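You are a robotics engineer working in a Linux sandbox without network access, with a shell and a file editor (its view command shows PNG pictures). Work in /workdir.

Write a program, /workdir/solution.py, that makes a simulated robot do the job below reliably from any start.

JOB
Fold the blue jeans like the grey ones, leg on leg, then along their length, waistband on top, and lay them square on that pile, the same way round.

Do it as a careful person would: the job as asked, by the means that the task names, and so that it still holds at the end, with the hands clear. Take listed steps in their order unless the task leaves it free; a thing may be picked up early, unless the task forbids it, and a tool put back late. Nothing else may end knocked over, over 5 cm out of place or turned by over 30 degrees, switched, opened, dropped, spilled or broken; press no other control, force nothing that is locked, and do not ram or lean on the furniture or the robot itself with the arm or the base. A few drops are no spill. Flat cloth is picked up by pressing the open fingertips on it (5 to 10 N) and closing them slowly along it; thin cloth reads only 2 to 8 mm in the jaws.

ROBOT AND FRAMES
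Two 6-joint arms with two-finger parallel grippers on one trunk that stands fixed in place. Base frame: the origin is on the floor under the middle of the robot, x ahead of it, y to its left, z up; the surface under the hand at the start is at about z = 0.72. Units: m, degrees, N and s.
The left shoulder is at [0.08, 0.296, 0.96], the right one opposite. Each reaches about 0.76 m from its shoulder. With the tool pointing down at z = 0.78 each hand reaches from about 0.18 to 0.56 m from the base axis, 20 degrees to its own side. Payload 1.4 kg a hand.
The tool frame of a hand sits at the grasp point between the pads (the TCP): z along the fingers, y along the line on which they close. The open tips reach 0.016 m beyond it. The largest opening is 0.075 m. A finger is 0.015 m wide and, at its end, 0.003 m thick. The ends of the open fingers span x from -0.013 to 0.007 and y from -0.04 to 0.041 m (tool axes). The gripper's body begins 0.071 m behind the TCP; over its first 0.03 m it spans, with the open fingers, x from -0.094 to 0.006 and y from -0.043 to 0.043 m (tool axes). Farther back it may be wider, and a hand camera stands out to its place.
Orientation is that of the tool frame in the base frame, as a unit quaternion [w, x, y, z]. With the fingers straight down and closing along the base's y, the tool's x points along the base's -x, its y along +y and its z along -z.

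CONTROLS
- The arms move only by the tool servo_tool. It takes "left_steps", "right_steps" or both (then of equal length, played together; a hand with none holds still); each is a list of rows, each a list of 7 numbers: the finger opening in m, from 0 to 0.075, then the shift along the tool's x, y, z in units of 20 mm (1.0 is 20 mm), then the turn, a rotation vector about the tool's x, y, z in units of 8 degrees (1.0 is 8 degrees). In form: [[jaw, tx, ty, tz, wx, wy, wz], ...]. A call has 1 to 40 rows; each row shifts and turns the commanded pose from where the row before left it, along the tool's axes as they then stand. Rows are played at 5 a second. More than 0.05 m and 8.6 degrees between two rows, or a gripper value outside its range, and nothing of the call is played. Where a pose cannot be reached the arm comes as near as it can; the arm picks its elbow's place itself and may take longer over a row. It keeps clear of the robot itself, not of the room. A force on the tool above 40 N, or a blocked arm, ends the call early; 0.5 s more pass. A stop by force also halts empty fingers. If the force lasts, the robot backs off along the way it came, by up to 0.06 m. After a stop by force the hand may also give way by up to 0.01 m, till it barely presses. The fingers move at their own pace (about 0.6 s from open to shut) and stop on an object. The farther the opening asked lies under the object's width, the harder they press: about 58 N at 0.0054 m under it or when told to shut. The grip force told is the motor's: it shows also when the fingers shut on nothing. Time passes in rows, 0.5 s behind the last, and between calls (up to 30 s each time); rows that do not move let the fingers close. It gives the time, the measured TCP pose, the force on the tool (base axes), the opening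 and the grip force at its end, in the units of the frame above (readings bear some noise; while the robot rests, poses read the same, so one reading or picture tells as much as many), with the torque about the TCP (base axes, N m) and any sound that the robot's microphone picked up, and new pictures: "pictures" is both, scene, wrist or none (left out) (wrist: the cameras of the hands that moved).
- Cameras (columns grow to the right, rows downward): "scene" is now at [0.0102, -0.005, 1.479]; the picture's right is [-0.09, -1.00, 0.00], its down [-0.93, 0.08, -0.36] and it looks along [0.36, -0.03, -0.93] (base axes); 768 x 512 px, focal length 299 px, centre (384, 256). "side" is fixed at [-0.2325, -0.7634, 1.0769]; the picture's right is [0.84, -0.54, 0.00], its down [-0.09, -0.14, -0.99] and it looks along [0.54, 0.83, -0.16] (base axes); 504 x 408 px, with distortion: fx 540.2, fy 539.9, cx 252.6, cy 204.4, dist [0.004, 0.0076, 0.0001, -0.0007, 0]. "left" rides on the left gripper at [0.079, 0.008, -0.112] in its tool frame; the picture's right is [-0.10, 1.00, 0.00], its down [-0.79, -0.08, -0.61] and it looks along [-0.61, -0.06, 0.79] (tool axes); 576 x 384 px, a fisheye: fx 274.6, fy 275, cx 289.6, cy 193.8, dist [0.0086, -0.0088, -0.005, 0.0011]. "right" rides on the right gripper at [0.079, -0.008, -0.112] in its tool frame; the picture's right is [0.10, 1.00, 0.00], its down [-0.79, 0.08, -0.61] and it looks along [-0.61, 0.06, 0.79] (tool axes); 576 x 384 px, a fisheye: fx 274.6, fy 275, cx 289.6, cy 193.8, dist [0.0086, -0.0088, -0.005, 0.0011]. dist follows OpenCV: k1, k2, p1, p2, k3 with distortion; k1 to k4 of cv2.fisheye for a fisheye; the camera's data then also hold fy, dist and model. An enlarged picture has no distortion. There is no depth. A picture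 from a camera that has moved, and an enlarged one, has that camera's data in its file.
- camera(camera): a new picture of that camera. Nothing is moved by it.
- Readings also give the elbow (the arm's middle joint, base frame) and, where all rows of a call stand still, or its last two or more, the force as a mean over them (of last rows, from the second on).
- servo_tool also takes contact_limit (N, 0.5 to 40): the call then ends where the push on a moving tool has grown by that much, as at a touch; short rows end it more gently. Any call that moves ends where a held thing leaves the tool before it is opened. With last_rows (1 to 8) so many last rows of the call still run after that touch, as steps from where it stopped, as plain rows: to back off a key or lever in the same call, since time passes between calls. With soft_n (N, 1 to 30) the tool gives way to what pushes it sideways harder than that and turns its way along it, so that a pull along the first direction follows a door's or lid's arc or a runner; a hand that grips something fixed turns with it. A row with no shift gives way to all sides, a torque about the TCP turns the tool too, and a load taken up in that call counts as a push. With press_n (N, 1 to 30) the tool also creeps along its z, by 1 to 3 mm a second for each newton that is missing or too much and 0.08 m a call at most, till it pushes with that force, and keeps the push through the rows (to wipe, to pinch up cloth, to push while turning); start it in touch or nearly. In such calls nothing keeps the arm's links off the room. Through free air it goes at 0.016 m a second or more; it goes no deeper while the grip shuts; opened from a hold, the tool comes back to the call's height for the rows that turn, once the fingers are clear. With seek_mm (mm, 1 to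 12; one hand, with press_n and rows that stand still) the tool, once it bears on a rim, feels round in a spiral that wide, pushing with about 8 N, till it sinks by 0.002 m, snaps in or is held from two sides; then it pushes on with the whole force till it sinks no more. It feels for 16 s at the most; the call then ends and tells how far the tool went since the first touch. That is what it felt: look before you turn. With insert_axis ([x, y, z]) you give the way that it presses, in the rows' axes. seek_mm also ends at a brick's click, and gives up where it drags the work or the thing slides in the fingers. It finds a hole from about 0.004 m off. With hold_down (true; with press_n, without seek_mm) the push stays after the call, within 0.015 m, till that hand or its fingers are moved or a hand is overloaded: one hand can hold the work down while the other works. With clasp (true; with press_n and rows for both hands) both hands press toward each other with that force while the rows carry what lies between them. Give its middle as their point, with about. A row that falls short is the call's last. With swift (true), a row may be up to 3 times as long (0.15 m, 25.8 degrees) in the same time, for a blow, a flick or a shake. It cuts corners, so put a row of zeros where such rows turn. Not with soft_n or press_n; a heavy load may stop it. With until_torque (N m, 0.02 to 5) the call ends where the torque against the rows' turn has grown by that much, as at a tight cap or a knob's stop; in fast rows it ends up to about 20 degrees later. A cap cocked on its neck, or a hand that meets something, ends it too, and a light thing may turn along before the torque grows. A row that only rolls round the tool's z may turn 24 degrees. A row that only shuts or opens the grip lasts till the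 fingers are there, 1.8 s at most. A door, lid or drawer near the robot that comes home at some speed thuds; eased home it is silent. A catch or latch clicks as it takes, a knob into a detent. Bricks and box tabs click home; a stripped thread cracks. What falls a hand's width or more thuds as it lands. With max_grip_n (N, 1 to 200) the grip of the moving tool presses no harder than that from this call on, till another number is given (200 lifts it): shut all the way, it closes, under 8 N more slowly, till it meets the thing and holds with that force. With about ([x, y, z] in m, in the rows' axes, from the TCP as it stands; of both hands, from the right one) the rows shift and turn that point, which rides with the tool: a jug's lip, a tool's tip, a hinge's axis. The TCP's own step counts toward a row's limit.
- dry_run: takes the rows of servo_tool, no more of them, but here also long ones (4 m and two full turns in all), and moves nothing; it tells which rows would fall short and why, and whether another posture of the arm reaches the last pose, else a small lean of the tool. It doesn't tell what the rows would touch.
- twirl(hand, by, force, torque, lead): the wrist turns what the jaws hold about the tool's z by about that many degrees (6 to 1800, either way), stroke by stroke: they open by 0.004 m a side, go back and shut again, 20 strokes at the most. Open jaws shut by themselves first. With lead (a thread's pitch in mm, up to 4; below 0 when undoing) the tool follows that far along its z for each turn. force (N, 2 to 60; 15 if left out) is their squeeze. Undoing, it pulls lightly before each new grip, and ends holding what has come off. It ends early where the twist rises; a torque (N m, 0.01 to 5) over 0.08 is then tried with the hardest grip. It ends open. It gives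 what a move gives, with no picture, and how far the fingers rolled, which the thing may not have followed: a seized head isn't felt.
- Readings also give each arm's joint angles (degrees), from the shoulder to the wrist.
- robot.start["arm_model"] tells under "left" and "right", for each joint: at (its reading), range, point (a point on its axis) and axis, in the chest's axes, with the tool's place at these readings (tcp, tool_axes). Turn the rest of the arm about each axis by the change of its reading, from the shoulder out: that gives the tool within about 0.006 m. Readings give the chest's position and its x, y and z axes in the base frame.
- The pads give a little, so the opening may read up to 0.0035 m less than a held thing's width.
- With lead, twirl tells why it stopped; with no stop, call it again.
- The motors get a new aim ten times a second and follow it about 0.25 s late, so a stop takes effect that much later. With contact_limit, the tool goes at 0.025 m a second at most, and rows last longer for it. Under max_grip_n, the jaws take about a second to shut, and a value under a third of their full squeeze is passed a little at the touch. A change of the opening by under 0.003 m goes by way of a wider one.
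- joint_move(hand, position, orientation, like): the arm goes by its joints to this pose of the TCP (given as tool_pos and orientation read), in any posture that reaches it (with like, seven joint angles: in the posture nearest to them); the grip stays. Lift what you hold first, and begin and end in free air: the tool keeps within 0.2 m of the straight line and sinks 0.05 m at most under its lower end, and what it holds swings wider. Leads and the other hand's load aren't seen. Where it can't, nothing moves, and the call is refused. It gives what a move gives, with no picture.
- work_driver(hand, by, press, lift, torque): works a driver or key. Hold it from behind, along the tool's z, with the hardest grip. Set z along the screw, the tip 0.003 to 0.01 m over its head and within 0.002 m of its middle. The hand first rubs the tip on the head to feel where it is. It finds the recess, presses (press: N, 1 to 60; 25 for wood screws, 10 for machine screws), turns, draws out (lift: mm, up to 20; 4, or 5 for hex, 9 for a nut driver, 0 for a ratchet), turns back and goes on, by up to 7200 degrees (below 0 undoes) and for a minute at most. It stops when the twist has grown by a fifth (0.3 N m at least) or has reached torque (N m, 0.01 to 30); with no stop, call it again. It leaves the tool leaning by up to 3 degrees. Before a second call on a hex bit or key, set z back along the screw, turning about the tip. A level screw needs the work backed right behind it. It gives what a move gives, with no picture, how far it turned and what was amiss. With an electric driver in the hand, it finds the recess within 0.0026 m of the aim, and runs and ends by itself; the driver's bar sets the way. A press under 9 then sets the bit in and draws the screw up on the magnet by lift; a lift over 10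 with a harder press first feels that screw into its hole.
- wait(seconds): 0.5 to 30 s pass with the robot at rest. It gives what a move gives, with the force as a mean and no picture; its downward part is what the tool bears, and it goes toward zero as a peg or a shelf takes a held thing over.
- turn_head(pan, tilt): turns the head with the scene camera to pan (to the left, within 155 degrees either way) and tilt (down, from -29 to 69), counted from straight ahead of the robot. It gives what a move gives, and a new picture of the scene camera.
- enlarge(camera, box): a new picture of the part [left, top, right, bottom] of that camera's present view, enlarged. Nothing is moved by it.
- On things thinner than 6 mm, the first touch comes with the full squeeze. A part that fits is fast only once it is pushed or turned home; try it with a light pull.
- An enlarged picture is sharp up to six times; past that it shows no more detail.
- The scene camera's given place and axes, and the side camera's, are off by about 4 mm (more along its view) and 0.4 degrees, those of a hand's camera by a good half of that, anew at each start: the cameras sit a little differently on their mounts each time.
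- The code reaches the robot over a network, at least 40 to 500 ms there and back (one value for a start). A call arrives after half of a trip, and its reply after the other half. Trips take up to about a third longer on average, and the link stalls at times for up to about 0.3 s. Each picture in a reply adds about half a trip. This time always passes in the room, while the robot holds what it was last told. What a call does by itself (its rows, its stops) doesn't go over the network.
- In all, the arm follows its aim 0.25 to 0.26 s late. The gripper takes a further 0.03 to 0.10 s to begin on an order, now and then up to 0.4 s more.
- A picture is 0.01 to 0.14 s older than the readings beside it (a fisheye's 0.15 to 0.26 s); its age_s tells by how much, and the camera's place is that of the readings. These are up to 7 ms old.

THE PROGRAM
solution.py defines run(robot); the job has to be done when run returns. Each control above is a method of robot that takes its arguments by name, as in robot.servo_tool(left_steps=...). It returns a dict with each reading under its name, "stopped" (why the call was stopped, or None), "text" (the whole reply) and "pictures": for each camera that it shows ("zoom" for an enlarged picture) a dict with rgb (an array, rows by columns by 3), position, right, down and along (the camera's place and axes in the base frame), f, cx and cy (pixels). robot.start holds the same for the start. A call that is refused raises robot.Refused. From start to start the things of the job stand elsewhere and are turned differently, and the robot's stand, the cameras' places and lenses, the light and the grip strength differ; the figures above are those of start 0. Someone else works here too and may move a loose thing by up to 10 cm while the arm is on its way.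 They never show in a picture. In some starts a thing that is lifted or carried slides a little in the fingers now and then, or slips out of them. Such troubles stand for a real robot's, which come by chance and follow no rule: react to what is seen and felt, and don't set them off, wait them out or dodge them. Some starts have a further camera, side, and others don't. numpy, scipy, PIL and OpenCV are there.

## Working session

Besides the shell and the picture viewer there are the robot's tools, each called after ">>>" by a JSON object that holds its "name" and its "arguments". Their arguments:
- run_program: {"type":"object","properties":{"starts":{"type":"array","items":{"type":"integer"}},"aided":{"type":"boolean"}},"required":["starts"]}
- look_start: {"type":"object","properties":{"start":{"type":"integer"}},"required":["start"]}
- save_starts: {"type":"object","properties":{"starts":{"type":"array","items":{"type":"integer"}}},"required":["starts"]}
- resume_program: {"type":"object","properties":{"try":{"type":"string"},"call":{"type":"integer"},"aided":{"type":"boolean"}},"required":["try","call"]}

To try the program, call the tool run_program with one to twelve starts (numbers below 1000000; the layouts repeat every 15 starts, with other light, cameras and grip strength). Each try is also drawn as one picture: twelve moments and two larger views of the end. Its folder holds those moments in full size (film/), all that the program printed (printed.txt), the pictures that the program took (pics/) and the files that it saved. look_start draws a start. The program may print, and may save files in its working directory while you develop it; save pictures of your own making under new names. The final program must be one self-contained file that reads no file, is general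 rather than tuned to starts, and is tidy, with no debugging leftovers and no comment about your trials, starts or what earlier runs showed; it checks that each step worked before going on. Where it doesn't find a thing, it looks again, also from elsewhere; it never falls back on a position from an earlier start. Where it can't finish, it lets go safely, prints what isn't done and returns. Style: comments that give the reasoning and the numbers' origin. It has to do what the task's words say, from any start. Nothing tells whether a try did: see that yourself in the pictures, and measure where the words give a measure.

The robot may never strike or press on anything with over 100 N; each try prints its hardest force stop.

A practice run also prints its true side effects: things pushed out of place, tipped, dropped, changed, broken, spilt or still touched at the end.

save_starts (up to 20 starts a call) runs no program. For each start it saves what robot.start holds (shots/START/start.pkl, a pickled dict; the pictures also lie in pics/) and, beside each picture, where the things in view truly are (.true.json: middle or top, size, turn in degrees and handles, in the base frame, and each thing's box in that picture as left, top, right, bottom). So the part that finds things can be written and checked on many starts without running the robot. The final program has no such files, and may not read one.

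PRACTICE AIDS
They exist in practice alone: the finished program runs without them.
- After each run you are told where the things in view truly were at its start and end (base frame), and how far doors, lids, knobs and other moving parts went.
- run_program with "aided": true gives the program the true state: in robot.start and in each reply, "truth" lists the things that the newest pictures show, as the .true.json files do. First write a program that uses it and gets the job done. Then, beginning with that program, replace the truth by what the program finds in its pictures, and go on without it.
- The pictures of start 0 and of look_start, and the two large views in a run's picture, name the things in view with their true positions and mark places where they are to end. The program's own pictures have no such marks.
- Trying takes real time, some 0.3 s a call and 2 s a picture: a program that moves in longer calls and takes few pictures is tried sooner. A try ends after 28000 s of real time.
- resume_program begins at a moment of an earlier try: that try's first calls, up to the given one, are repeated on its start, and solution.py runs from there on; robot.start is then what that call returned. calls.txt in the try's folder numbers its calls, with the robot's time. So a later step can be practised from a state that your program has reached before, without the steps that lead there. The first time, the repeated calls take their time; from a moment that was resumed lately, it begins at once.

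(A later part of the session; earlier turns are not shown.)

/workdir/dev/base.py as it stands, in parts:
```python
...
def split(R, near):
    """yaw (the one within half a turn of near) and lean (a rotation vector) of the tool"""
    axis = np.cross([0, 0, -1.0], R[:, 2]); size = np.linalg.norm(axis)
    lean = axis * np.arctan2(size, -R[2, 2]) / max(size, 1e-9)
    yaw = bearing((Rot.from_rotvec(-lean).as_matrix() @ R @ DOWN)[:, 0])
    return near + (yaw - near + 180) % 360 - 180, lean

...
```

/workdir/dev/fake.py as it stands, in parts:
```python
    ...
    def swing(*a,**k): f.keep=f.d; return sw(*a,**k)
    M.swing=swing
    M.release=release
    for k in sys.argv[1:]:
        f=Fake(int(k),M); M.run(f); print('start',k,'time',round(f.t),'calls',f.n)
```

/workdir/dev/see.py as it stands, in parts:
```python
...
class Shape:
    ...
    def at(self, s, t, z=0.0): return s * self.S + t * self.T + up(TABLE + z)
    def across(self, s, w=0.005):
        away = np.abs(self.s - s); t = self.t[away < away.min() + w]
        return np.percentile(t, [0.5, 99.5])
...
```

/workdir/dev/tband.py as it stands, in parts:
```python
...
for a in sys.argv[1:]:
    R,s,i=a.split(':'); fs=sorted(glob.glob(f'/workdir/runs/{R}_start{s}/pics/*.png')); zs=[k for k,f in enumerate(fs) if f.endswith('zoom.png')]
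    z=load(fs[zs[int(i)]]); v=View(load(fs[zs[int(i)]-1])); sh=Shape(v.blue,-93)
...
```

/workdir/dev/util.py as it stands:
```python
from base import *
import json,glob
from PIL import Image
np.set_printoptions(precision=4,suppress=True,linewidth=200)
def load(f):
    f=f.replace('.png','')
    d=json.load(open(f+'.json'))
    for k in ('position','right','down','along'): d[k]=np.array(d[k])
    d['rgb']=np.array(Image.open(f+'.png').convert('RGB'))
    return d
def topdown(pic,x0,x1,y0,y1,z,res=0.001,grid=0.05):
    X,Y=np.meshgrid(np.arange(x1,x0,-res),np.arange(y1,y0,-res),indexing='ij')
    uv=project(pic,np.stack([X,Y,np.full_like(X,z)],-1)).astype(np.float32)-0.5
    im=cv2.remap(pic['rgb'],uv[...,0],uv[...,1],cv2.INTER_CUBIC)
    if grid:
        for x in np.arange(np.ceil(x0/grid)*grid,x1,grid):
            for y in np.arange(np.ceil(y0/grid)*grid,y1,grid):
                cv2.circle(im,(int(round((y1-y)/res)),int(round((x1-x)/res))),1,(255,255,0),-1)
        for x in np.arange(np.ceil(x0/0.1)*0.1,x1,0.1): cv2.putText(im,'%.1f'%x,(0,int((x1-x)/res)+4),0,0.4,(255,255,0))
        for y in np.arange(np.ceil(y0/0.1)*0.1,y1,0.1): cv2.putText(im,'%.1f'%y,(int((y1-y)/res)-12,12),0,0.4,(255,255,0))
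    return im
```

```bash
cd /workdir/dev && python3 - <<'E'
s=open('fake.py').read()
s=s.replace("    M.swing=swing\n","    M.swing=swing\n    if 'ear' in sys.argv: sys.argv.remove('ear'); M.find_ear=lambda pic,sh: (sh.at(sh.s0+0.16,sh.across(sh.s0+0.16)[1]-0.01,0.015),-85.0) if f.stage==1 else None\n")
open('fake.py','w').write(s)
E
rm -f log.txt && python3 fake.py ear 0 4 8 && grep -v "^down\|^tight\|^adv" log.txt | cut -c1-160 | head -70
```

```text
start 0 time 57 calls 28
start 4 time 57 calls 28
start 8 time 58 calls 28
layout 0
legs
  settle l [0.001] F [ 0.1  0.2 -0.3] tq -0.01 trim 0.0 err [-25.   3. -40.] lean 20
  settle r [0.001 0.001] F [-0.6  0.4 -0.6] tq 0.01 trim 0.0 err [-25.   1. -36.] lean 15
  w ['left', 'right'] [0.011 0.011] [-0.3 -0.6] [0.011 0.011] [50, 50]
  off [-0.0239  0.0033 -0.    ] [-0.0237 -0.0001 -0.    ]
go     t=38.6 L [0.402 0.23  0.789] err [ 8. -2. -6.] [ 0. -1.  1.] F [ 0.1  0.2 -0.3] w 0.075 
  ear [0.4134 0.2345 0.735 ] -85.0 wrist
  settle l [] F [ 0.1  0.2 -0.3] tq 0.00 trim 0.0 err [-10.   0. -17.] lean 14
  w ['left'] [0.011] [-0.3] [0.011] [50]
corner t=50.7 L [0.31  0.353 0.731] err [-6. -4. -7.] [-1.  1.  1.] F [ 0.1  0.2 -0.3] w 0.011 
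layout 0
legs
  settle l [0.001] F [-0.4  1.2  0.4] tq -0.00 trim 0.0 err [-27.  -2. -43.] lean 23
  settle r [0.001 0.001] F [ 0.7 -0.8  0.8] tq 0.03 trim 0.0 err [-28.  -4. -43.] lean 23
  w ['left', 'right'] [0.011 0.011] [0.4 0.8] [0.011 0.011] [50, 50]
  off [-0.0264 -0.0017 -0.    ] [-0.0268 -0.005  -0.    ]
go     t=38.8 L [0.444 0.347 0.789] err [ 8.  1. -6.] [ 1. -1. -1.] F [-0.4  1.2  0.4] w 0.075 
  ear [0.456  0.3473 0.735 ] -85.0 wrist
  settle l [] F [-0.4  1.2  0.4] tq 0.00 trim 0.0 err [-11.  -4. -19.] lean 13
  w ['left'] [0.011] [0.4] [0.011] [50]
corner t=50.9 L [0.351 0.467 0.729] err [-5. -5. -9.] [-1.  1.  1.] F [-0.4  1.2  0.4] w 0.011 
layout 0
legs
  settle l [0.001] F [-0.5 -0.2 -0.7] tq -0.03 trim 0.0 err [-22.  -0. -43.] lean 40
  settle r [0.001 0.001] F [-0.4 -0.5 -0.2] tq -0.03 trim 0.0 err [-29.  -0. -48.] lean 32
  w ['left', 'right'] [0.011 0.011] [-0.7 -0.2] [0.011 0.011] [50, 50]
  off [-0.0207  0.0003 -0.    ] [-0.0281 -0.0014 -0.    ]
go     t=39.2 L [0.491 0.267 0.789] err [ 1. -1. -6.] [1. 1. 0.] F [-0.5 -0.2 -0.7] w 0.075 
  ear [0.51   0.2704 0.735 ] -85.0 wrist
  settle l [] F [-0.5 -0.2 -0.7] tq 0.02 trim 0.0 err [-11.  -2. -23.] lean 14
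  w ['left'] [0.011] [-0.7] [0.011] [50]
corner t=51.3 L [0.387 0.387 0.733] err [-4. -2. -5.] [-1.  0.  1.] F [-0.5 -0.2 -0.7] w 0.011 
```

>>> {"name": "run_program", "arguments": {"starts": [135,136,137,138,139,140,141,142,143,144,145,146], "aided": true}}

```text
start 135: the program ran to its end; ended at 69 s after 32 calls; force stops 0; side effects: none; picture: runs/030_start135/film.png
truly, at the start (base frame, m): blue jeans middle [0.417, 0.023, 0.724]
truly, at the end (base frame, m): blue jeans middle [0.304, 0.105, 0.73]; folded grey jeans middle [0.358, -0.507, 0.76], turned -88.0 degrees; folded grey jeans middle [0.366, -0.505, 0.733], turned -91.0 degrees; gold baseball topper middle [0.191, -0.952, 0.763], turned 45.0 degrees

start 136: the program ran to its end; ended at 64 s after 30 calls; force stops 0; side effects: none; picture: runs/030_start136/film.png
truly, at the start (base frame, m): blue jeans middle [0.417, 0.023, 0.724]; folded grey jeans middle [0.349, -0.503, 0.76], turned -76.0 degrees
truly, at the end (base frame, m): blue jeans middle [0.297, 0.024, 0.726]; folded grey jeans middle [0.349, -0.503, 0.76], turned -76.0 degrees; folded grey jeans middle [0.357, -0.5, 0.733], turned -79.0 degrees; gold baseball topper middle [0.191, -0.952, 0.763], turned 45.0 degrees

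start 137: the program ran to its end; ended at 89 s after 40 calls; force stops 0; side effects: none; picture: runs/030_start137/film.png
truly, at the start (base frame, m): blue jeans middle [0.452, -0.154, 0.724]
truly, at the end (base frame, m): blue jeans middle [0.324, -0.142, 0.73]; folded grey jeans middle [0.398, -0.686, 0.76], turned -96.0 degrees; folded grey jeans middle [0.406, -0.686, 0.733], turned -98.0 degrees

start 138: the program ran to its end; ended at 78 s after 30 calls; force stops 0; side effects: none; picture: runs/030_start138/film.png
truly, at the start (base frame, m): blue jeans middle [0.487, 0.023, 0.724]; folded grey jeans middle [0.408, -0.523, 0.76], turned -92.0 degrees; folded grey jeans middle [0.416, -0.522, 0.733], turned -95.0 degrees
truly, at the end (base frame, m): blue jeans middle [0.375, 0.102, 0.731]; folded grey jeans middle [0.408, -0.523, 0.76], turned -92.0 degrees; folded grey jeans middle [0.416, -0.522, 0.733], turned -95.0 degrees

start 139: the program ran to its end; ended at 108 s after 46 calls; force stops 0; side effects: none; picture: runs/030_start139/film.png
truly, at the start (base frame, m): blue jeans middle [0.452, 0.129, 0.724]
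truly, at the end (base frame, m): blue jeans middle [0.333, 0.229, 0.73]; gold baseball topper middle [0.226, -0.846, 0.763], turned 45.0 degrees; gold acorn nut middle [0.322, -0.842, 0.74], turned 45.0 degrees; folded grey jeans middle [0.423, -0.394, 0.76], turned -100.0 degrees

start 140: the program ran to its end; ended at 94 s after 42 calls; force stops 0; side effects: none; picture: runs/030_start140/film.png
truly, at the start (base frame, m): blue jeans middle [0.417, -0.048, 0.724]
truly, at the end (base frame, m): blue jeans middle [0.293, -0.035, 0.727]; folded grey jeans middle [0.375, -0.574, 0.76], turned -112.0 degrees; folded grey jeans middle [0.383, -0.576, 0.733], turned -115.0 degrees

start 141: the program ran to its end; ended at 77 s after 30 calls; force stops 0; side effects: none; picture: runs/030_start141/film.png
truly, at the start (base frame, m): blue jeans middle [0.452, -0.012, 0.724]
truly, at the end (base frame, m): blue jeans middle [0.338, -0.008, 0.727]; folded grey jeans middle [0.413, -0.549, 0.76], turned -87.0 degrees; folded grey jeans middle [0.421, -0.548, 0.733], turned -89.0 degrees

start 142: the program ran to its end; ended at 75 s after 37 calls; force stops 0; side effects: none; picture: runs/030_start142/film.png
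truly, at the start (base frame, m): blue jeans middle [0.417, -0.048, 0.724]
truly, at the end (base frame, m): blue jeans middle [0.321, 0.076, 0.732]; folded grey jeans middle [0.364, -0.58, 0.76], turned -100.0 degrees; folded grey jeans middle [0.372, -0.581, 0.733], turned -103.0 degrees

start 143: the program ran to its end; ended at 121 s after 58 calls; force stops 0; side effects: none; picture: runs/030_start143/film.png
truly, at the start (base frame, m): blue jeans middle [0.523, 0.059, 0.724]
truly, at the end (base frame, m): blue jeans middle [0.408, 0.065, 0.729]; gold baseball topper middle [0.297, -0.917, 0.763], turned 45.0 degrees

start 144: the program ran to its end; ended at 65 s after 30 calls; force stops 0; side effects: none; picture: runs/030_start144/film.png
truly, at the start (base frame, m): blue jeans middle [0.452, -0.012, 0.724]
truly, at the end (base frame, m): blue jeans middle [0.333, -0.008, 0.727]; folded grey jeans middle [0.381, -0.554, 0.76], turned -91.0 degrees; folded grey jeans middle [0.389, -0.553, 0.733], turned -94.0 degrees

start 145: the program ran to its end; ended at 94 s after 44 calls; force stops 0; side effects: none; picture: runs/030_start145/film.png
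truly, at the start (base frame, m): blue jeans middle [0.417, 0.023, 0.724]
truly, at the end (base frame, m): blue jeans middle [0.311, 0.032, 0.731]; folded grey jeans middle [0.405, -0.505, 0.76], turned -108.0 degrees; folded grey jeans middle [0.413, -0.507, 0.733], turned -110.0 degrees; gold baseball topper middle [0.191, -0.952, 0.763], turned 45.0 degrees

start 146: the program ran to its end; ended at 75 s after 37 calls; force stops 0; side effects: none; picture: runs/030_start146/film.png
truly, at the start (base frame, m): blue jeans middle [0.487, 0.023, 0.724]
truly, at the end (base frame, m): blue jeans middle [0.352, 0.028, 0.729]; folded grey jeans middle [0.466, -0.465, 0.76], turned -111.0 degrees
```

```bash
cd /workdir/dev; for d in ../runs/030_*; do echo $d; grep -h "layout\|  w \|MISS\|GAVE\|ear\|TEXT\|!!" $d/log.txt | cut -c1-150; done; python3 stages.py 030 0.0018 all 0 1 2
```

```text
../runs/030_start135
layout 0
  w ['left', 'right'] [0.0039 0.0033] [8.5 8.3] [0.0038 0.0033] [58.  57.8]
  ear [0.4395 0.2174 0.735 ] -82.7383 wrist [0.4324 0.2104 0.735 ] -84.2359
  w ['left'] [0.0037] [0.2] [0.0035] [58.1]
../runs/030_start136
layout 1
  w ['left', 'right'] [0.0041 0.0036] [6.6 9.4] [0.0041 0.0036] [11.6 51.1]
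  ear [0.4243 0.2187 0.735 ] -79.3118 wrist
  w ['left'] [0.0038] [0.1] [0.0034] [9.4]
../runs/030_start137
layout 2
  w ['left', 'right'] [0.0019 0.0032] [6.3 7.9] [0.0019 0.0032] [58.6 58.5]
  MISS ['left']
  w ['left'] [0.004] [7.8] [0.0039] [58.5]
  ear [0.4406 0.0629 0.735 ] -87.0306 wrist [0.4656 0.0072 0.735 ] -75.3316
  w ['left'] [0.0021] [0.4] [0.0021] [57.5]
  MISS ['left']
  w ['left'] [0.004] [1.] [0.004] [57.7]
../runs/030_start138
layout 3
  w ['left', 'right'] [0.0036 0.0081] [9.5 8. ] [0.0031 0.0078] [ 9.  27.6]
  ear [0.5027 0.2346 0.735 ] -76.763 wrist [0.4913 0.2138 0.735 ] -79.2791
  w ['left'] [0.007] [1.] [0.0067] [17.]
../runs/030_start139
layout 4
  w ['left', 'right'] [0.0063 0.0081] [8.8 8.7] [0.0062 0.008 ] [ 6. 25.]
  ear [0.4887 0.3251 0.735 ] -80.49 wrist [0.4789 0.3333 0.735 ] -86.1148
  w ['left'] [0.0069] [4.] [0.0028] [57.]
  MISS ['left']
  w ['left'] [0.006] [3.] [0.0034] [59.9]
  ear [0.4066 0.426  0.735 ] -84.4596 wrist [0.3927 0.431  0.735 ] -90.9819
  w ['left'] [0.0078] [7.1] [0.0074] [12.3]
../runs/030_start140
layout 5
  w ['left', 'right'] [0.0046 0.0013] [10.7  7. ] [0.0045 0.001 ] [13.5  0.1]
  MISS ['right']
  w ['right'] [0.0027] [8.3] [0.0027] [13.8]
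  MISS ['right']
  w ['right'] [0.0062] [10.4] [0.0035] [50.6]
  ear [0.4241 0.1626 0.735 ] -83.7534 wrist [0.4353 0.1469 0.735 ] -82.049
  w ['left'] [0.0072] [0.7] [0.0072] [18.7]
../runs/030_start141
layout 6
  w ['left', 'right'] [0.0055 0.0048] [7.1 9.1] [0.0055 0.0045] [11.2 13.2]
  ear [0.4715 0.1917 0.735 ] -81.8491 wrist [0.4727 0.199  0.735 ] -78.2232
  w ['left'] [0.0053] [-0.1] [0.0049] [5.9]
../runs/030_start142
layout 7
  w ['left', 'right'] [0.0023 0.0055] [7.  7.5] [0.0023 0.0047] [52.4  7.7]
  MISS ['left']
  w ['left'] [0.005] [7.5] [0.0047] [6.9]
  ear [0.4029 0.1212 0.735 ] -79.1703 wrist [0.4099 0.1278 0.735 ] -82.1405
  w ['left'] [0.0039] [1.3] [0.0038] [52.2]
../runs/030_start143
layout 0
  w ['left', 'right'] [0.005  0.0021] [9.3 6. ] [0.005  0.0021] [ 8.6 54.7]
  MISS ['right']
  w ['right'] [0.002] [7.5] [0.002] [54.]
  MISS ['right']
  w ['right'] [0.0016] [7.6] [0.0016] [54.2]
  MISS ['right']
  w ['right'] [0.0033] [9.3] [0.0033] [54.4]
  ear [0.5318 0.3071 0.735 ] -87.164 wrist [0.5411 0.2491 0.735 ] -90.8041
  w ['left'] [0.0024] [2.8] [0.0023] [54.]
  MISS ['left']
  w ['left'] [0.0079] [4.1] [0.0072] [18.8]
../runs/030_start144
layout 9
  w ['left', 'right'] [0.0031 0.0046] [8.  9.1] [0.0031 0.0044] [53.3 12.4]
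  ear [0.4849 0.1646 0.735 ] -76.3133 wrist [0.4844 0.1662 0.735 ] -79.53
  w ['left'] [0.0035] [0.7] [0.0031] [5.6]
../runs/030_start145
layout 10
  w ['left', 'right'] [0.0084 0.0057] [8.  8.8] [0.0082 0.0022] [25.7 56.5]
  MISS ['right']
  w ['right'] [0.0041] [9.5] [0.0023] [57.]
  MISS ['right']
  w ['right'] [0.002] [10.8] [0.002] [57.4]
  ear [0.4461 0.2362 0.735 ] -85.0749 wrist [0.4549 0.2329 0.735 ] -83.5262
  w ['left'] [0.0074] [4.8] [0.0038] [57.1]
../runs/030_start146
layout 11
  w ['left', 'right'] [0.0032 0.0077] [7.  8.5] [0.0027 0.0033] [ 7.6 56. ]
  MISS ['left']
  w ['left'] [0.0055] [8.6] [0.0053] [12.4]
  ear [0.4756 0.1861 0.735 ] -80.0819 wrist [0.4683 0.1821 0.735 ] -84.5062
  w ['left'] [0.0041] [0.1] [0.004] [7.1]
```

View /workdir/pics/m.png

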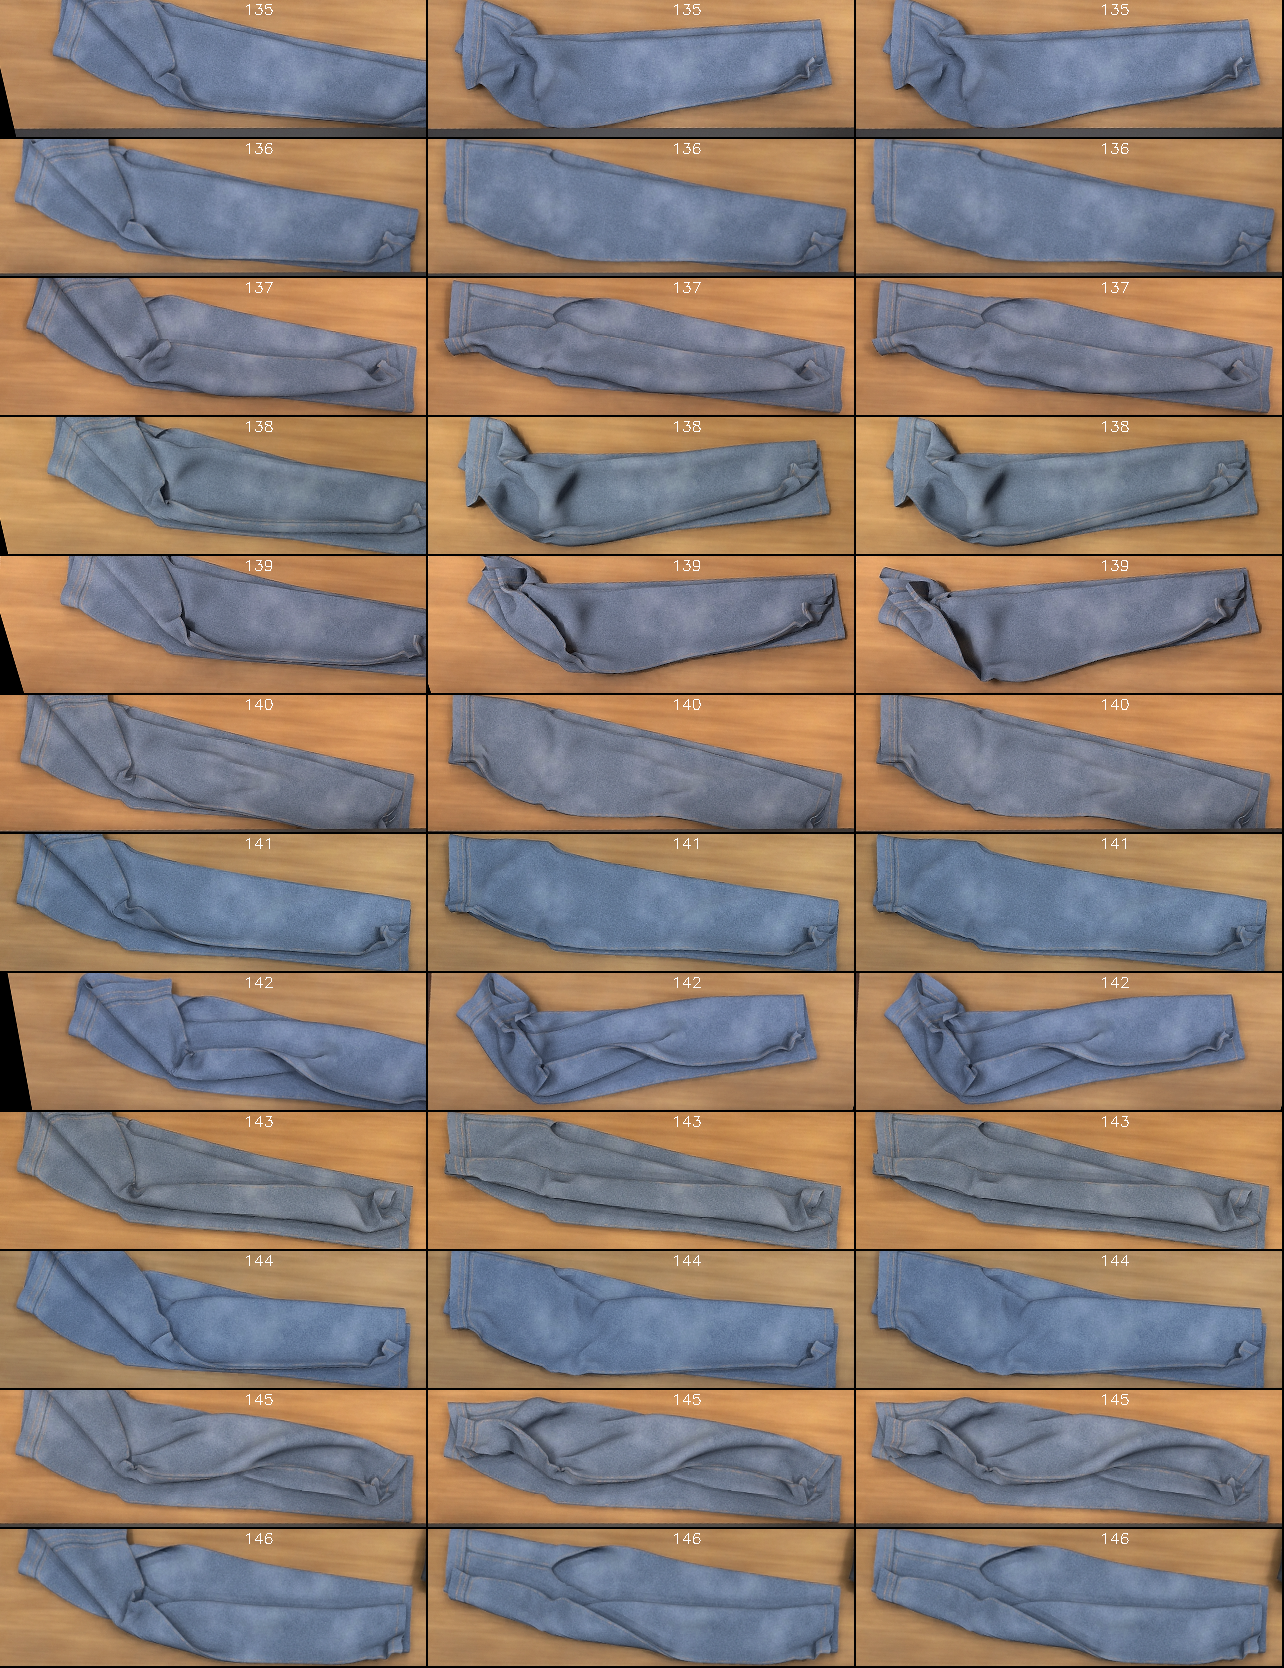

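```bash
cd /workdir/dev && ls ../runs/030_start135/pics | grep png | tr '\n' ' '; cat > wc.py <<'E'
# wc.py run starts hand n : the first n pictures of that hand after the first zoom
from util import *
import sys
rows=[]; n=int(sys.argv[4])
for s in sys.argv[2].split(','):
    fs=sorted(glob.glob(f'/workdir/runs/{sys.argv[1]}_start{s}/pics/*.png')); z=[i for i,f in enumerate(fs) if f.endswith('zoom.png')][int(sys.argv[5]) if len(sys.argv)>5 else 0]
    ims=[np.array(Image.open(f).convert('RGB'))[70:310,130:450] for f in fs[z:] if f.endswith(sys.argv[3]+'.png')][:n]
    ims=[np.ascontiguousarray(a) for a in ims]; cv2.putText(ims[0],s,(4,20),0,0.7,(255,255,255),2)
    rows.append(np.hstack(ims+[ims[0]*0]*(n-len(ims))))
Image.fromarray(np.vstack(rows)).save('/workdir/pics/m.png')
E
python3 wc.py 030 135,138,139,142,136,141,144 left 5
```

```text
000_left.png 000_right.png 000_scene.png 000_side.png 001_scene.png 003_scene.png 004_scene.png 008_left.png 008_right.png 010_left.png 010_right.png 013_left.png 014_left.png 014_right.png 025_scene.png 026_zoom.png 028_left.png 031_left.png 032_left.png 035_left.png 035_scene.png 039_scene.png 040_zoom.png 
```

View /workdir/pics/m.png

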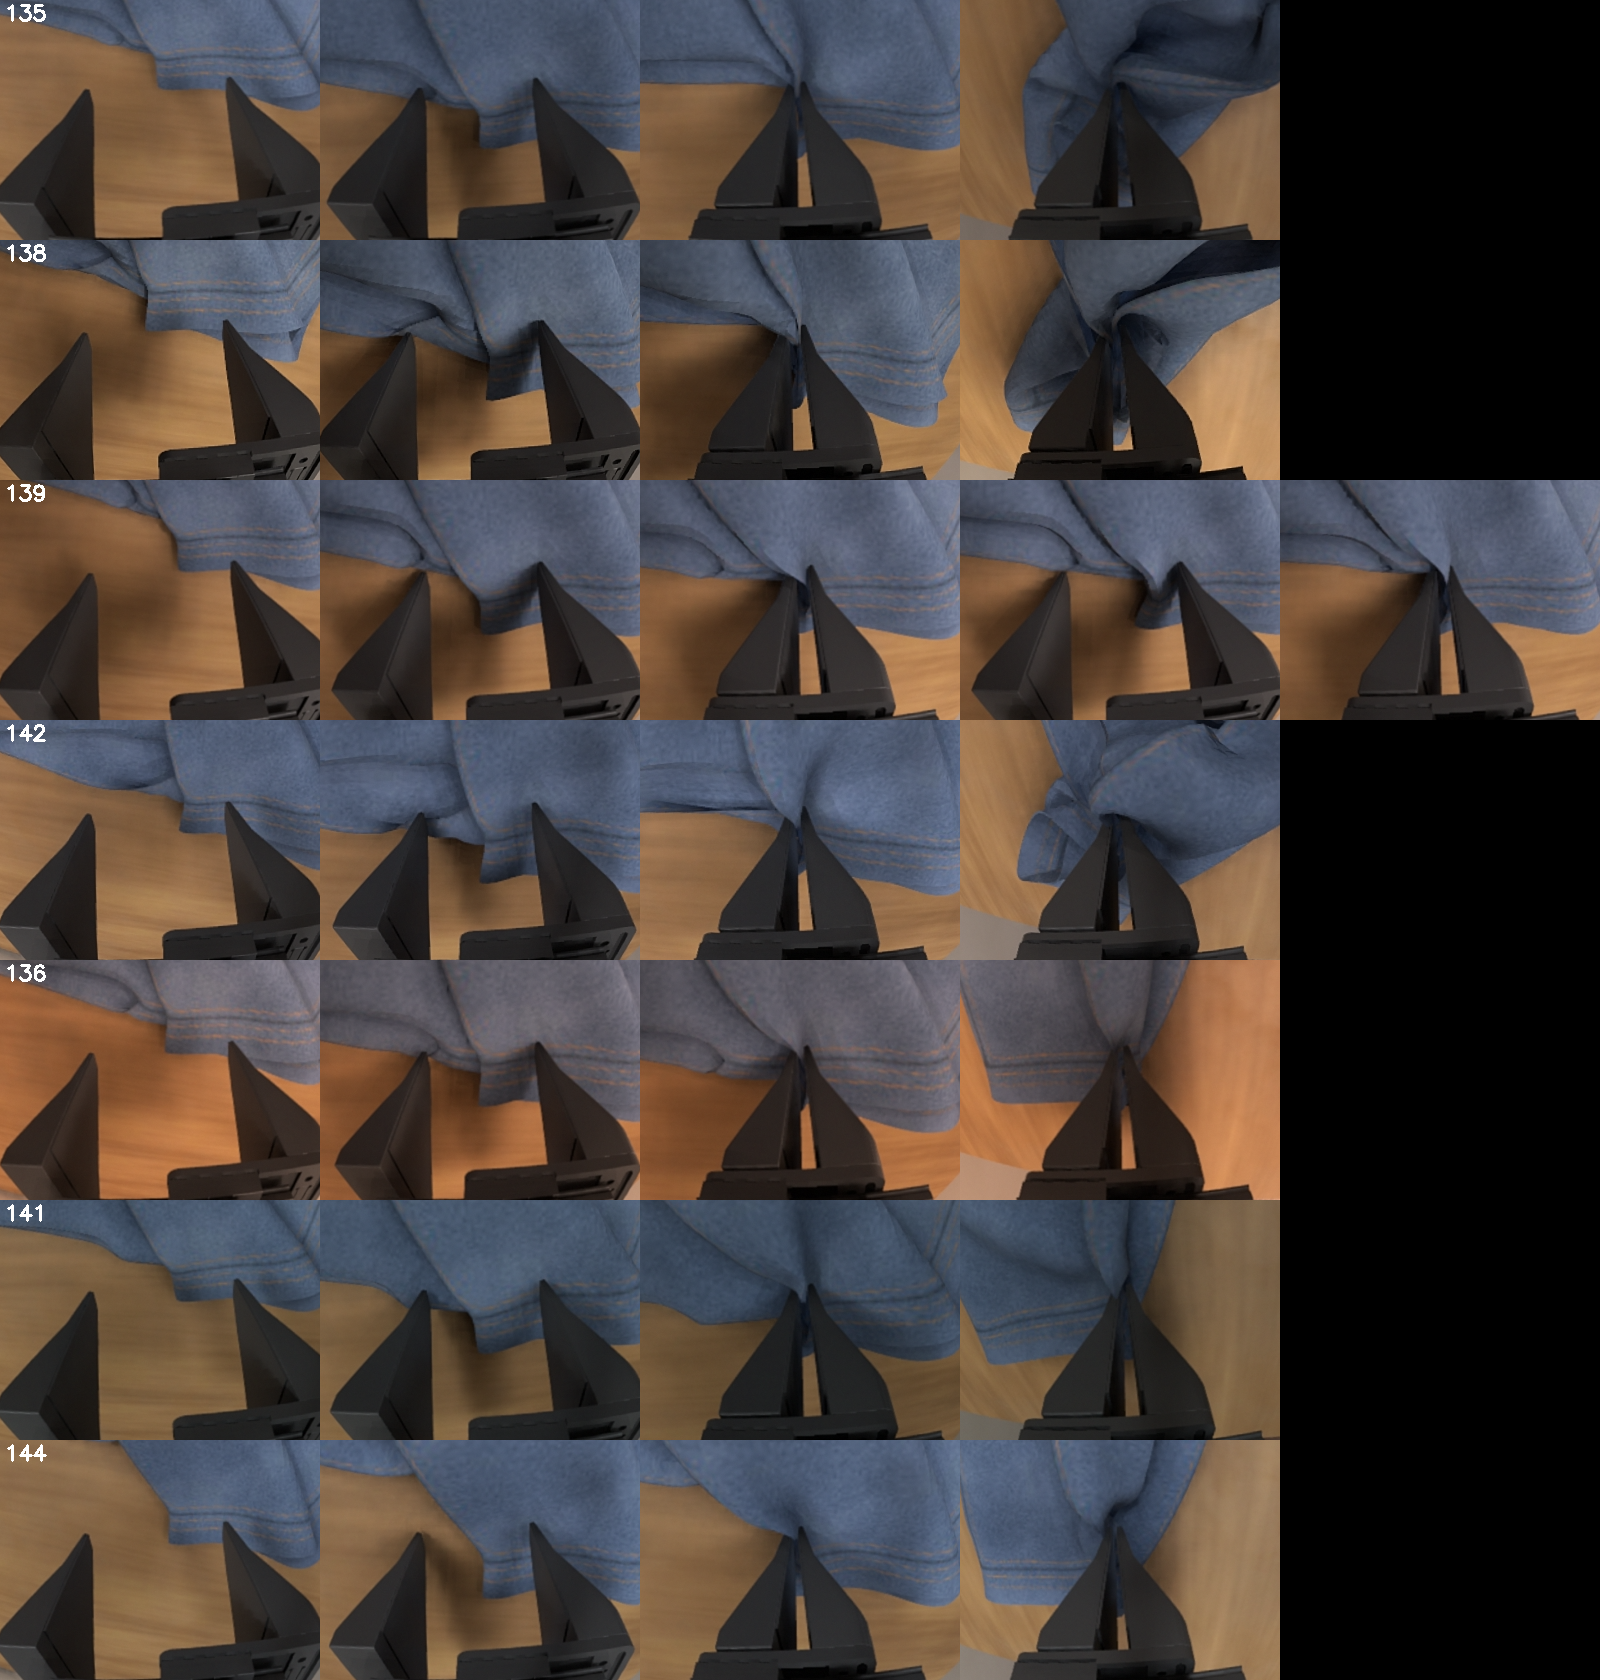

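```bash
cd /workdir/dev && for s in 135 136 137 138 139 140 141 142 143 144 145 146; do echo $s; sed -n '/^legs/,/off/p' ../runs/030_start$s/log.txt | grep "settle\|  w " | cut -c1-125; done; cat > wp.py <<'E'
# wp.py run start:hand .. : the pleat pictures of that hand, before the first zoom
from util import *
import sys
rows=[]; n=7
for a in sys.argv[2:]:
    s,h=a.split(':')
    fs=sorted(glob.glob(f'/workdir/runs/{sys.argv[1]}_start{s}/pics/*.png')); z=[i for i,f in enumerate(fs) if f.endswith('zoom.png')][0]
    ims=[np.array(Image.open(f).convert('RGB'))[80:240,175:400] for f in fs[4:z] if f.endswith(h+'.png')][1:n+1]
    ims=[np.ascontiguousarray(a) for a in ims]; cv2.putText(ims[0],a,(4,20),0,0.6,(255,255,255),2)
    rows.append(np.hstack(ims+[ims[0]*0]*(n-len(ims))))
Image.fromarray(np.vstack(rows)).save('/workdir/pics/m.png')
E
python3 wp.py 030 137:left 142:left 140:right 143:right 145:right 136:right 138:right 144:left
```

```text
135
  settle l [-0.007] F [ 1.8 -2.   9.2] tq 0.18 trim 0.0 err [-4. -4.  2.] lean 26
  settle r [-0.0115  0.009 ] F [-0.6  0.3  6.6] tq 0.01 trim 0.0 err [-1.  2. -1.] lean 20
  settle l [-0.005] F [-1.   0.7  8.8] tq -0.07 trim -2.1 err [-2. -2.  2.] lean 24
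  settle r [-0.0025  0.0025] F [ 5.3  0.  11.3] tq -0.06 trim -0.1 err [-1. -0. -1.] lean 20
  settle l [-0.0025] F [-3.2  0.8  8.7] tq 0.01 trim -1.2 err [-1. -2.  2.] lean 24
  w ['left', 'right'] [0.0039 0.0033] [8.5 8.3] [0.0038 0.0033] [58.  57.8]
136
  settle l [-0.0085] F [ 2.4 -1.7  9. ] tq 0.23 trim 0.0 err [-2. -3. -3.] lean 26
  settle r [-0.0045  0.0025] F [ 2.  -0.3  9.9] tq -0.13 trim 0.0 err [-3.  0.  1.] lean 20
  settle l [-0.0025] F [ 0.6 -0.6  7.3] tq 0.08 trim -2.7 err [-4. -0. -3.] lean 24
  settle r [-0.002  0.004] F [ 1.   0.9 10.2] tq 0.15 trim 1.6 err [-2.  1.  2.] lean 19
  w ['left', 'right'] [0.0041 0.0036] [6.6 9.4] [0.0041 0.0036] [11.6 51.1]
137
  settle l [0.0005] F [-0.9  0.6  7.4] tq -0.05 trim 0.0 err [ 3. -4.  9.] lean 47
  settle r [0.0305 0.    ] F [-1.2 -0.5 10. ] tq -0.08 trim 0.0 err [-1. -1.  5.] lean 28
  settle r [-0.004  -0.0005] F [-6.5  1.5 10.1] tq 0.22 trim 1.0 err [ 2. -1.  7.] lean 35
  w ['left', 'right'] [0.0019 0.0032] [6.3 7.9] [0.0019 0.0032] [58.6 58.5]
  settle l [0.0485] F [-7.7  5.6 10.4] tq 0.08 trim 0.6 err [ 3. -8.  8.] lean 47
  w ['left'] [0.004] [7.8] [0.0039] [58.5]
138
  settle l [-0.0335] F [-1.  -0.7  8.8] tq 0.13 trim 0.0 err [ 3. -5.  9.] lean 45
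  settle r [-0.0125  0.006 ] F [-0.5 -0.9  9.1] tq 0.04 trim 0.0 err [2. 3. 6.] lean 35
  settle l [0.002] F [-4.6  1.8 10.6] tq -0.05 trim -1.6 err [ 1. -2.  7.] lean 38
  settle r [-0.0005  0.005 ] F [-3.9  1.6 11. ] tq -0.02 trim -0.4 err [3. 3. 5.] lean 33
  w ['left', 'right'] [0.0036 0.0081] [9.5 8. ] [0.0031 0.0078] [ 9.  27.6]
139
  settle l [-0.003] F [-3.3 -1.1 12.5] tq 0.22 trim 0.0 err [-2. -1.  3.] lean 30
  settle r [-0.007  0.001] F [1.2 0.5 8. ] tq 0.08 trim 0.0 err [-2.  2. -0.] lean 26
  settle l [-0.001] F [ 5.1  0.  12.2] tq -0.39 trim -2.6 err [-1.  1.  4.] lean 30
  settle r [ 0.002 -0.002] F [-3.4 -1.9  8.5] tq -0.04 trim -0.9 err [-4. -0. -0.] lean 25
  w ['left', 'right'] [0.0063 0.0081] [8.8 8.7] [0.0062 0.008 ] [ 6. 25.]
140
  settle l [0.0065] F [ 2.7 -1.7 12.5] tq -0.20 trim 0.0 err [-2. -4.  8.] lean 28
  settle r [0.014 0.012] F [1.3 0.1 8.4] tq -0.10 trim 0.0 err [-2.  1. -1.] lean 20
  settle l [-0.004] F [ 0.  -2.1 11.5] tq 0.23 trim 2.4 err [ 0. -2.  9.] lean 30
  settle r [0.0035 0.0045] F [-1.1  0.9  7.8] tq 0.09 trim 1.1 err [-4.  2. -1.] lean 20
  w ['left', 'right'] [0.0046 0.0013] [10.7  7. ] [0.0045 0.001 ] [13.5  0.1]
  settle r [ 0.0105 -0.015 ] F [ 0.7 -1.7  8.2] tq -0.22 trim 0.0 err [-4.  0. -2.] lean 19
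  settle r [ 0.0075 -0.0055] F [-2.2  0.1  8.9] tq 0.16 trim 2.6 err [-4. -1. -0.] lean 20
  w ['right'] [0.0027] [8.3] [0.0027] [13.8]
  settle r [ 0.017 -0.008] F [-4.2 -0.6  9.8] tq 0.08 trim 0.7 err [-4. -2. -2.] lean 19
  w ['right'] [0.0062] [10.4] [0.0035] [50.6]
141
  settle l [0.006] F [-1.4 -0.2 10.8] tq -0.09 trim 0.0 err [-3. -0.  1.] lean 30
  settle r [ 0.017 -0.001] F [ 5.4 -1.1 11.4] tq 0.03 trim 0.0 err [-2.  1.  4.] lean 24
  settle l [-0.001] F [ 0.5 -1.5 10. ] tq 0.05 trim 1.0 err [-3. -2.  2.] lean 32
  settle r [-0.0015 -0.001 ] F [ 1.5 -0.4 10.3] tq -0.10 trim -0.4 err [-1.  1.  5.] lean 26
  w ['left', 'right'] [0.0055 0.0048] [7.1 9.1] [0.0055 0.0045] [11.2 13.2]
142
  settle l [0.0065] F [ 2.  -1.8  9. ] tq 0.17 trim 0.0 err [-3. -1. -3.] lean 28
  settle r [ 0.013 -0.003] F [ 1.1 -0.4  9.9] tq -0.20 trim 0.0 err [-0.  0.  0.] lean 20
  settle l [0.0005] F [-5.2  2.   8.3] tq 0.09 trim -2.0 err [-5.  1. -3.] lean 29
  settle r [0.0045 0.0035] F [ 2.5  0.5 10.9] tq 0.21 trim 2.3 err [-2.  2.  0.] lean 20
  settle r [ 0.0025 -0.0025] F [ 4.7 -0.8 11.6] tq -0.33 trim -0.2 err [-4.  1.  0.] lean 19
  w ['left', 'right'] [0.0023 0.0055] [7.  7.5] [0.0023 0.0047] [52.4  7.7]
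  settle l [0.0015] F [-4.4  3.4  9. ] tq 0.05 trim -3.1 err [-5. -0. -3.] lean 29
  w ['left'] [0.005] [7.5] [0.0047] [6.9]
143
  settle l [0.0025] F [-0.1 -0.8 10. ] tq 0.17 trim 0.0 err [ 7. -4. 17.] lean 46
  settle r [0.0145 0.    ] F [-3.   0.   8.1] tq -0.02 trim 0.0 err [-3.  1. -5.] lean 38
  settle l [0.0035] F [-10.    1.1   9.8] tq 0.16 trim -2.0 err [ 6. -1. 16.] lean 46
  settle r [ 0.004  -0.0005] F [-2.8  0.3  7. ] tq -0.02 trim 0.2 err [-2.  2. -5.] lean 42
  settle r [-0.0015 -0.0005] F [0.8 0.  6.2] tq 0.15 trim 0.5 err [-0.  1. -4.] lean 42
  w ['left', 'right'] [0.005  0.0021] [9.3 6. ] [0.005  0.0021] [ 8.6 54.7]
  settle r [ 0.0165 -0.005 ] F [-1.1 -0.4  7.8] tq -0.14 trim -1.4 err [-2.  3. -5.] lean 42
  settle r [ 0.02  -0.002] F [-5.9 -1.5 10.1] tq 0.15 trim 0.3 err [-2.  4. -5.] lean 42
  w ['right'] [0.002] [7.5] [0.002] [54.]
  settle r [ 0.0215 -0.005 ] F [-8.4 -0.2 10.1] tq -0.18 trim -1.6 err [-0.  1. -5.] lean 42
  settle r [ 0.028  -0.0015] F [-6.2  0.9 10.5] tq 0.17 trim 0.6 err [-2.  1. -5.] lean 42
  w ['right'] [0.0016] [7.6] [0.0016] [54.2]
  settle r [ 0.0275 -0.0025] F [-2.9 -0.8  9.8] tq -0.19 trim -1.5 err [-0. -0. -5.] lean 40
  settle r [0.025  0.0025] F [-3.9 -0.6 10.8] tq 0.26 trim 0.8 err [-2.  2. -5.] lean 40
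  w ['right'] [0.0033] [9.3] [0.0033] [54.4]
144
  settle l [-0.005] F [-3.   1.   8.8] tq 0.07 trim 0.0 err [-3. -3. -1.] lean 38
  settle r [0.0155 0.0015] F [-1.1 -0.2 11.3] tq -0.19 trim 0.0 err [-3. -0.  5.] lean 24
  settle l [0.0025] F [-3.8  1.3  9. ] tq 0.11 trim -0.9 err [-5.  1. -1.] lean 38
  settle r [-0.0025  0.001 ] F [-0.6  1.4 12.5] tq 0.26 trim 2.3 err [ 0. -2.  6.] lean 26
  w ['left', 'right'] [0.0031 0.0046] [8.  9.1] [0.0031 0.0044] [53.3 12.4]
145
  settle l [0.009] F [ 2.  -0.5  9.9] tq -0.13 trim 0.0 err [-1. -4.  4.] lean 24
  settle r [ 0.0065 -0.0005] F [-0.6  0.   7.4] tq 0.09 trim 0.0 err [-4.  1. -0.] lean 19
  settle l [0.001] F [ 5.4 -3.1 12.8] tq 0.38 trim 1.6 err [ 1. -2.  4.] lean 24
  settle r [ 0.     -0.0025] F [-2.4 -0.1  9.1] tq -0.07 trim -1.1 err [-3. -1. -1.] lean 19
  w ['left', 'right'] [0.0084 0.0057] [8.  8.8] [0.0082 0.0022] [25.7 56.5]
  settle r [ 0.014  -0.0105] F [0.4 0.1 9.5] tq -0.17 trim -0.3 err [-4.  3. -1.] lean 19
  settle r [ 0.009  -0.0075] F [-1.7  0.3  9.8] tq 0.17 trim 1.8 err [-4.  2.  0.] lean 19
  w ['right'] [0.0041] [9.5] [0.0023] [57.]
  settle r [ 0.02  -0.012] F [ 4.7 -1.9 12.3] tq -0.41 trim -0.2 err [-4. -0. -2.] lean 19
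  settle r [ 0.0085 -0.0005] F [-1.6  0.5 11.3] tq 0.23 trim 4.8 err [-5.  1.  1.] lean 20
  w ['right'] [0.002] [10.8] [0.002] [57.4]
146
  settle l [-0.012] F [-4.2  0.3  7.6] tq -0.10 trim 0.0 err [-2. -4. -0.] lean 44
  settle r [-0.007  -0.0045] F [0.8 0.1 7.8] tq -0.01 trim 0.0 err [-2.  1. -1.] lean 32
  settle l [-0.002] F [ 0.2 -0.4  8.8] tq 0.14 trim 1.2 err [-1. -2. -1.] lean 40
  settle r [ 0.0015 -0.0035] F [-0.2 -0.5  8.1] tq 0.01 trim 0.1 err [-3. -0. -1.] lean 32
  w ['left', 'right'] [0.0032 0.0077] [7.  8.5] [0.0027 0.0033] [ 7.6 56. ]
  settle l [0.0015] F [0.7 0.6 8.9] tq -0.19 trim -0.5 err [ 0. -4. -1.] lean 40
  settle l [0.0005] F [-1.3  1.3  9.6] tq 0.19 trim 1.8 err [-4. -0. -1.] lean 40
  w ['left'] [0.0055] [8.6] [0.0053] [12.4]
```

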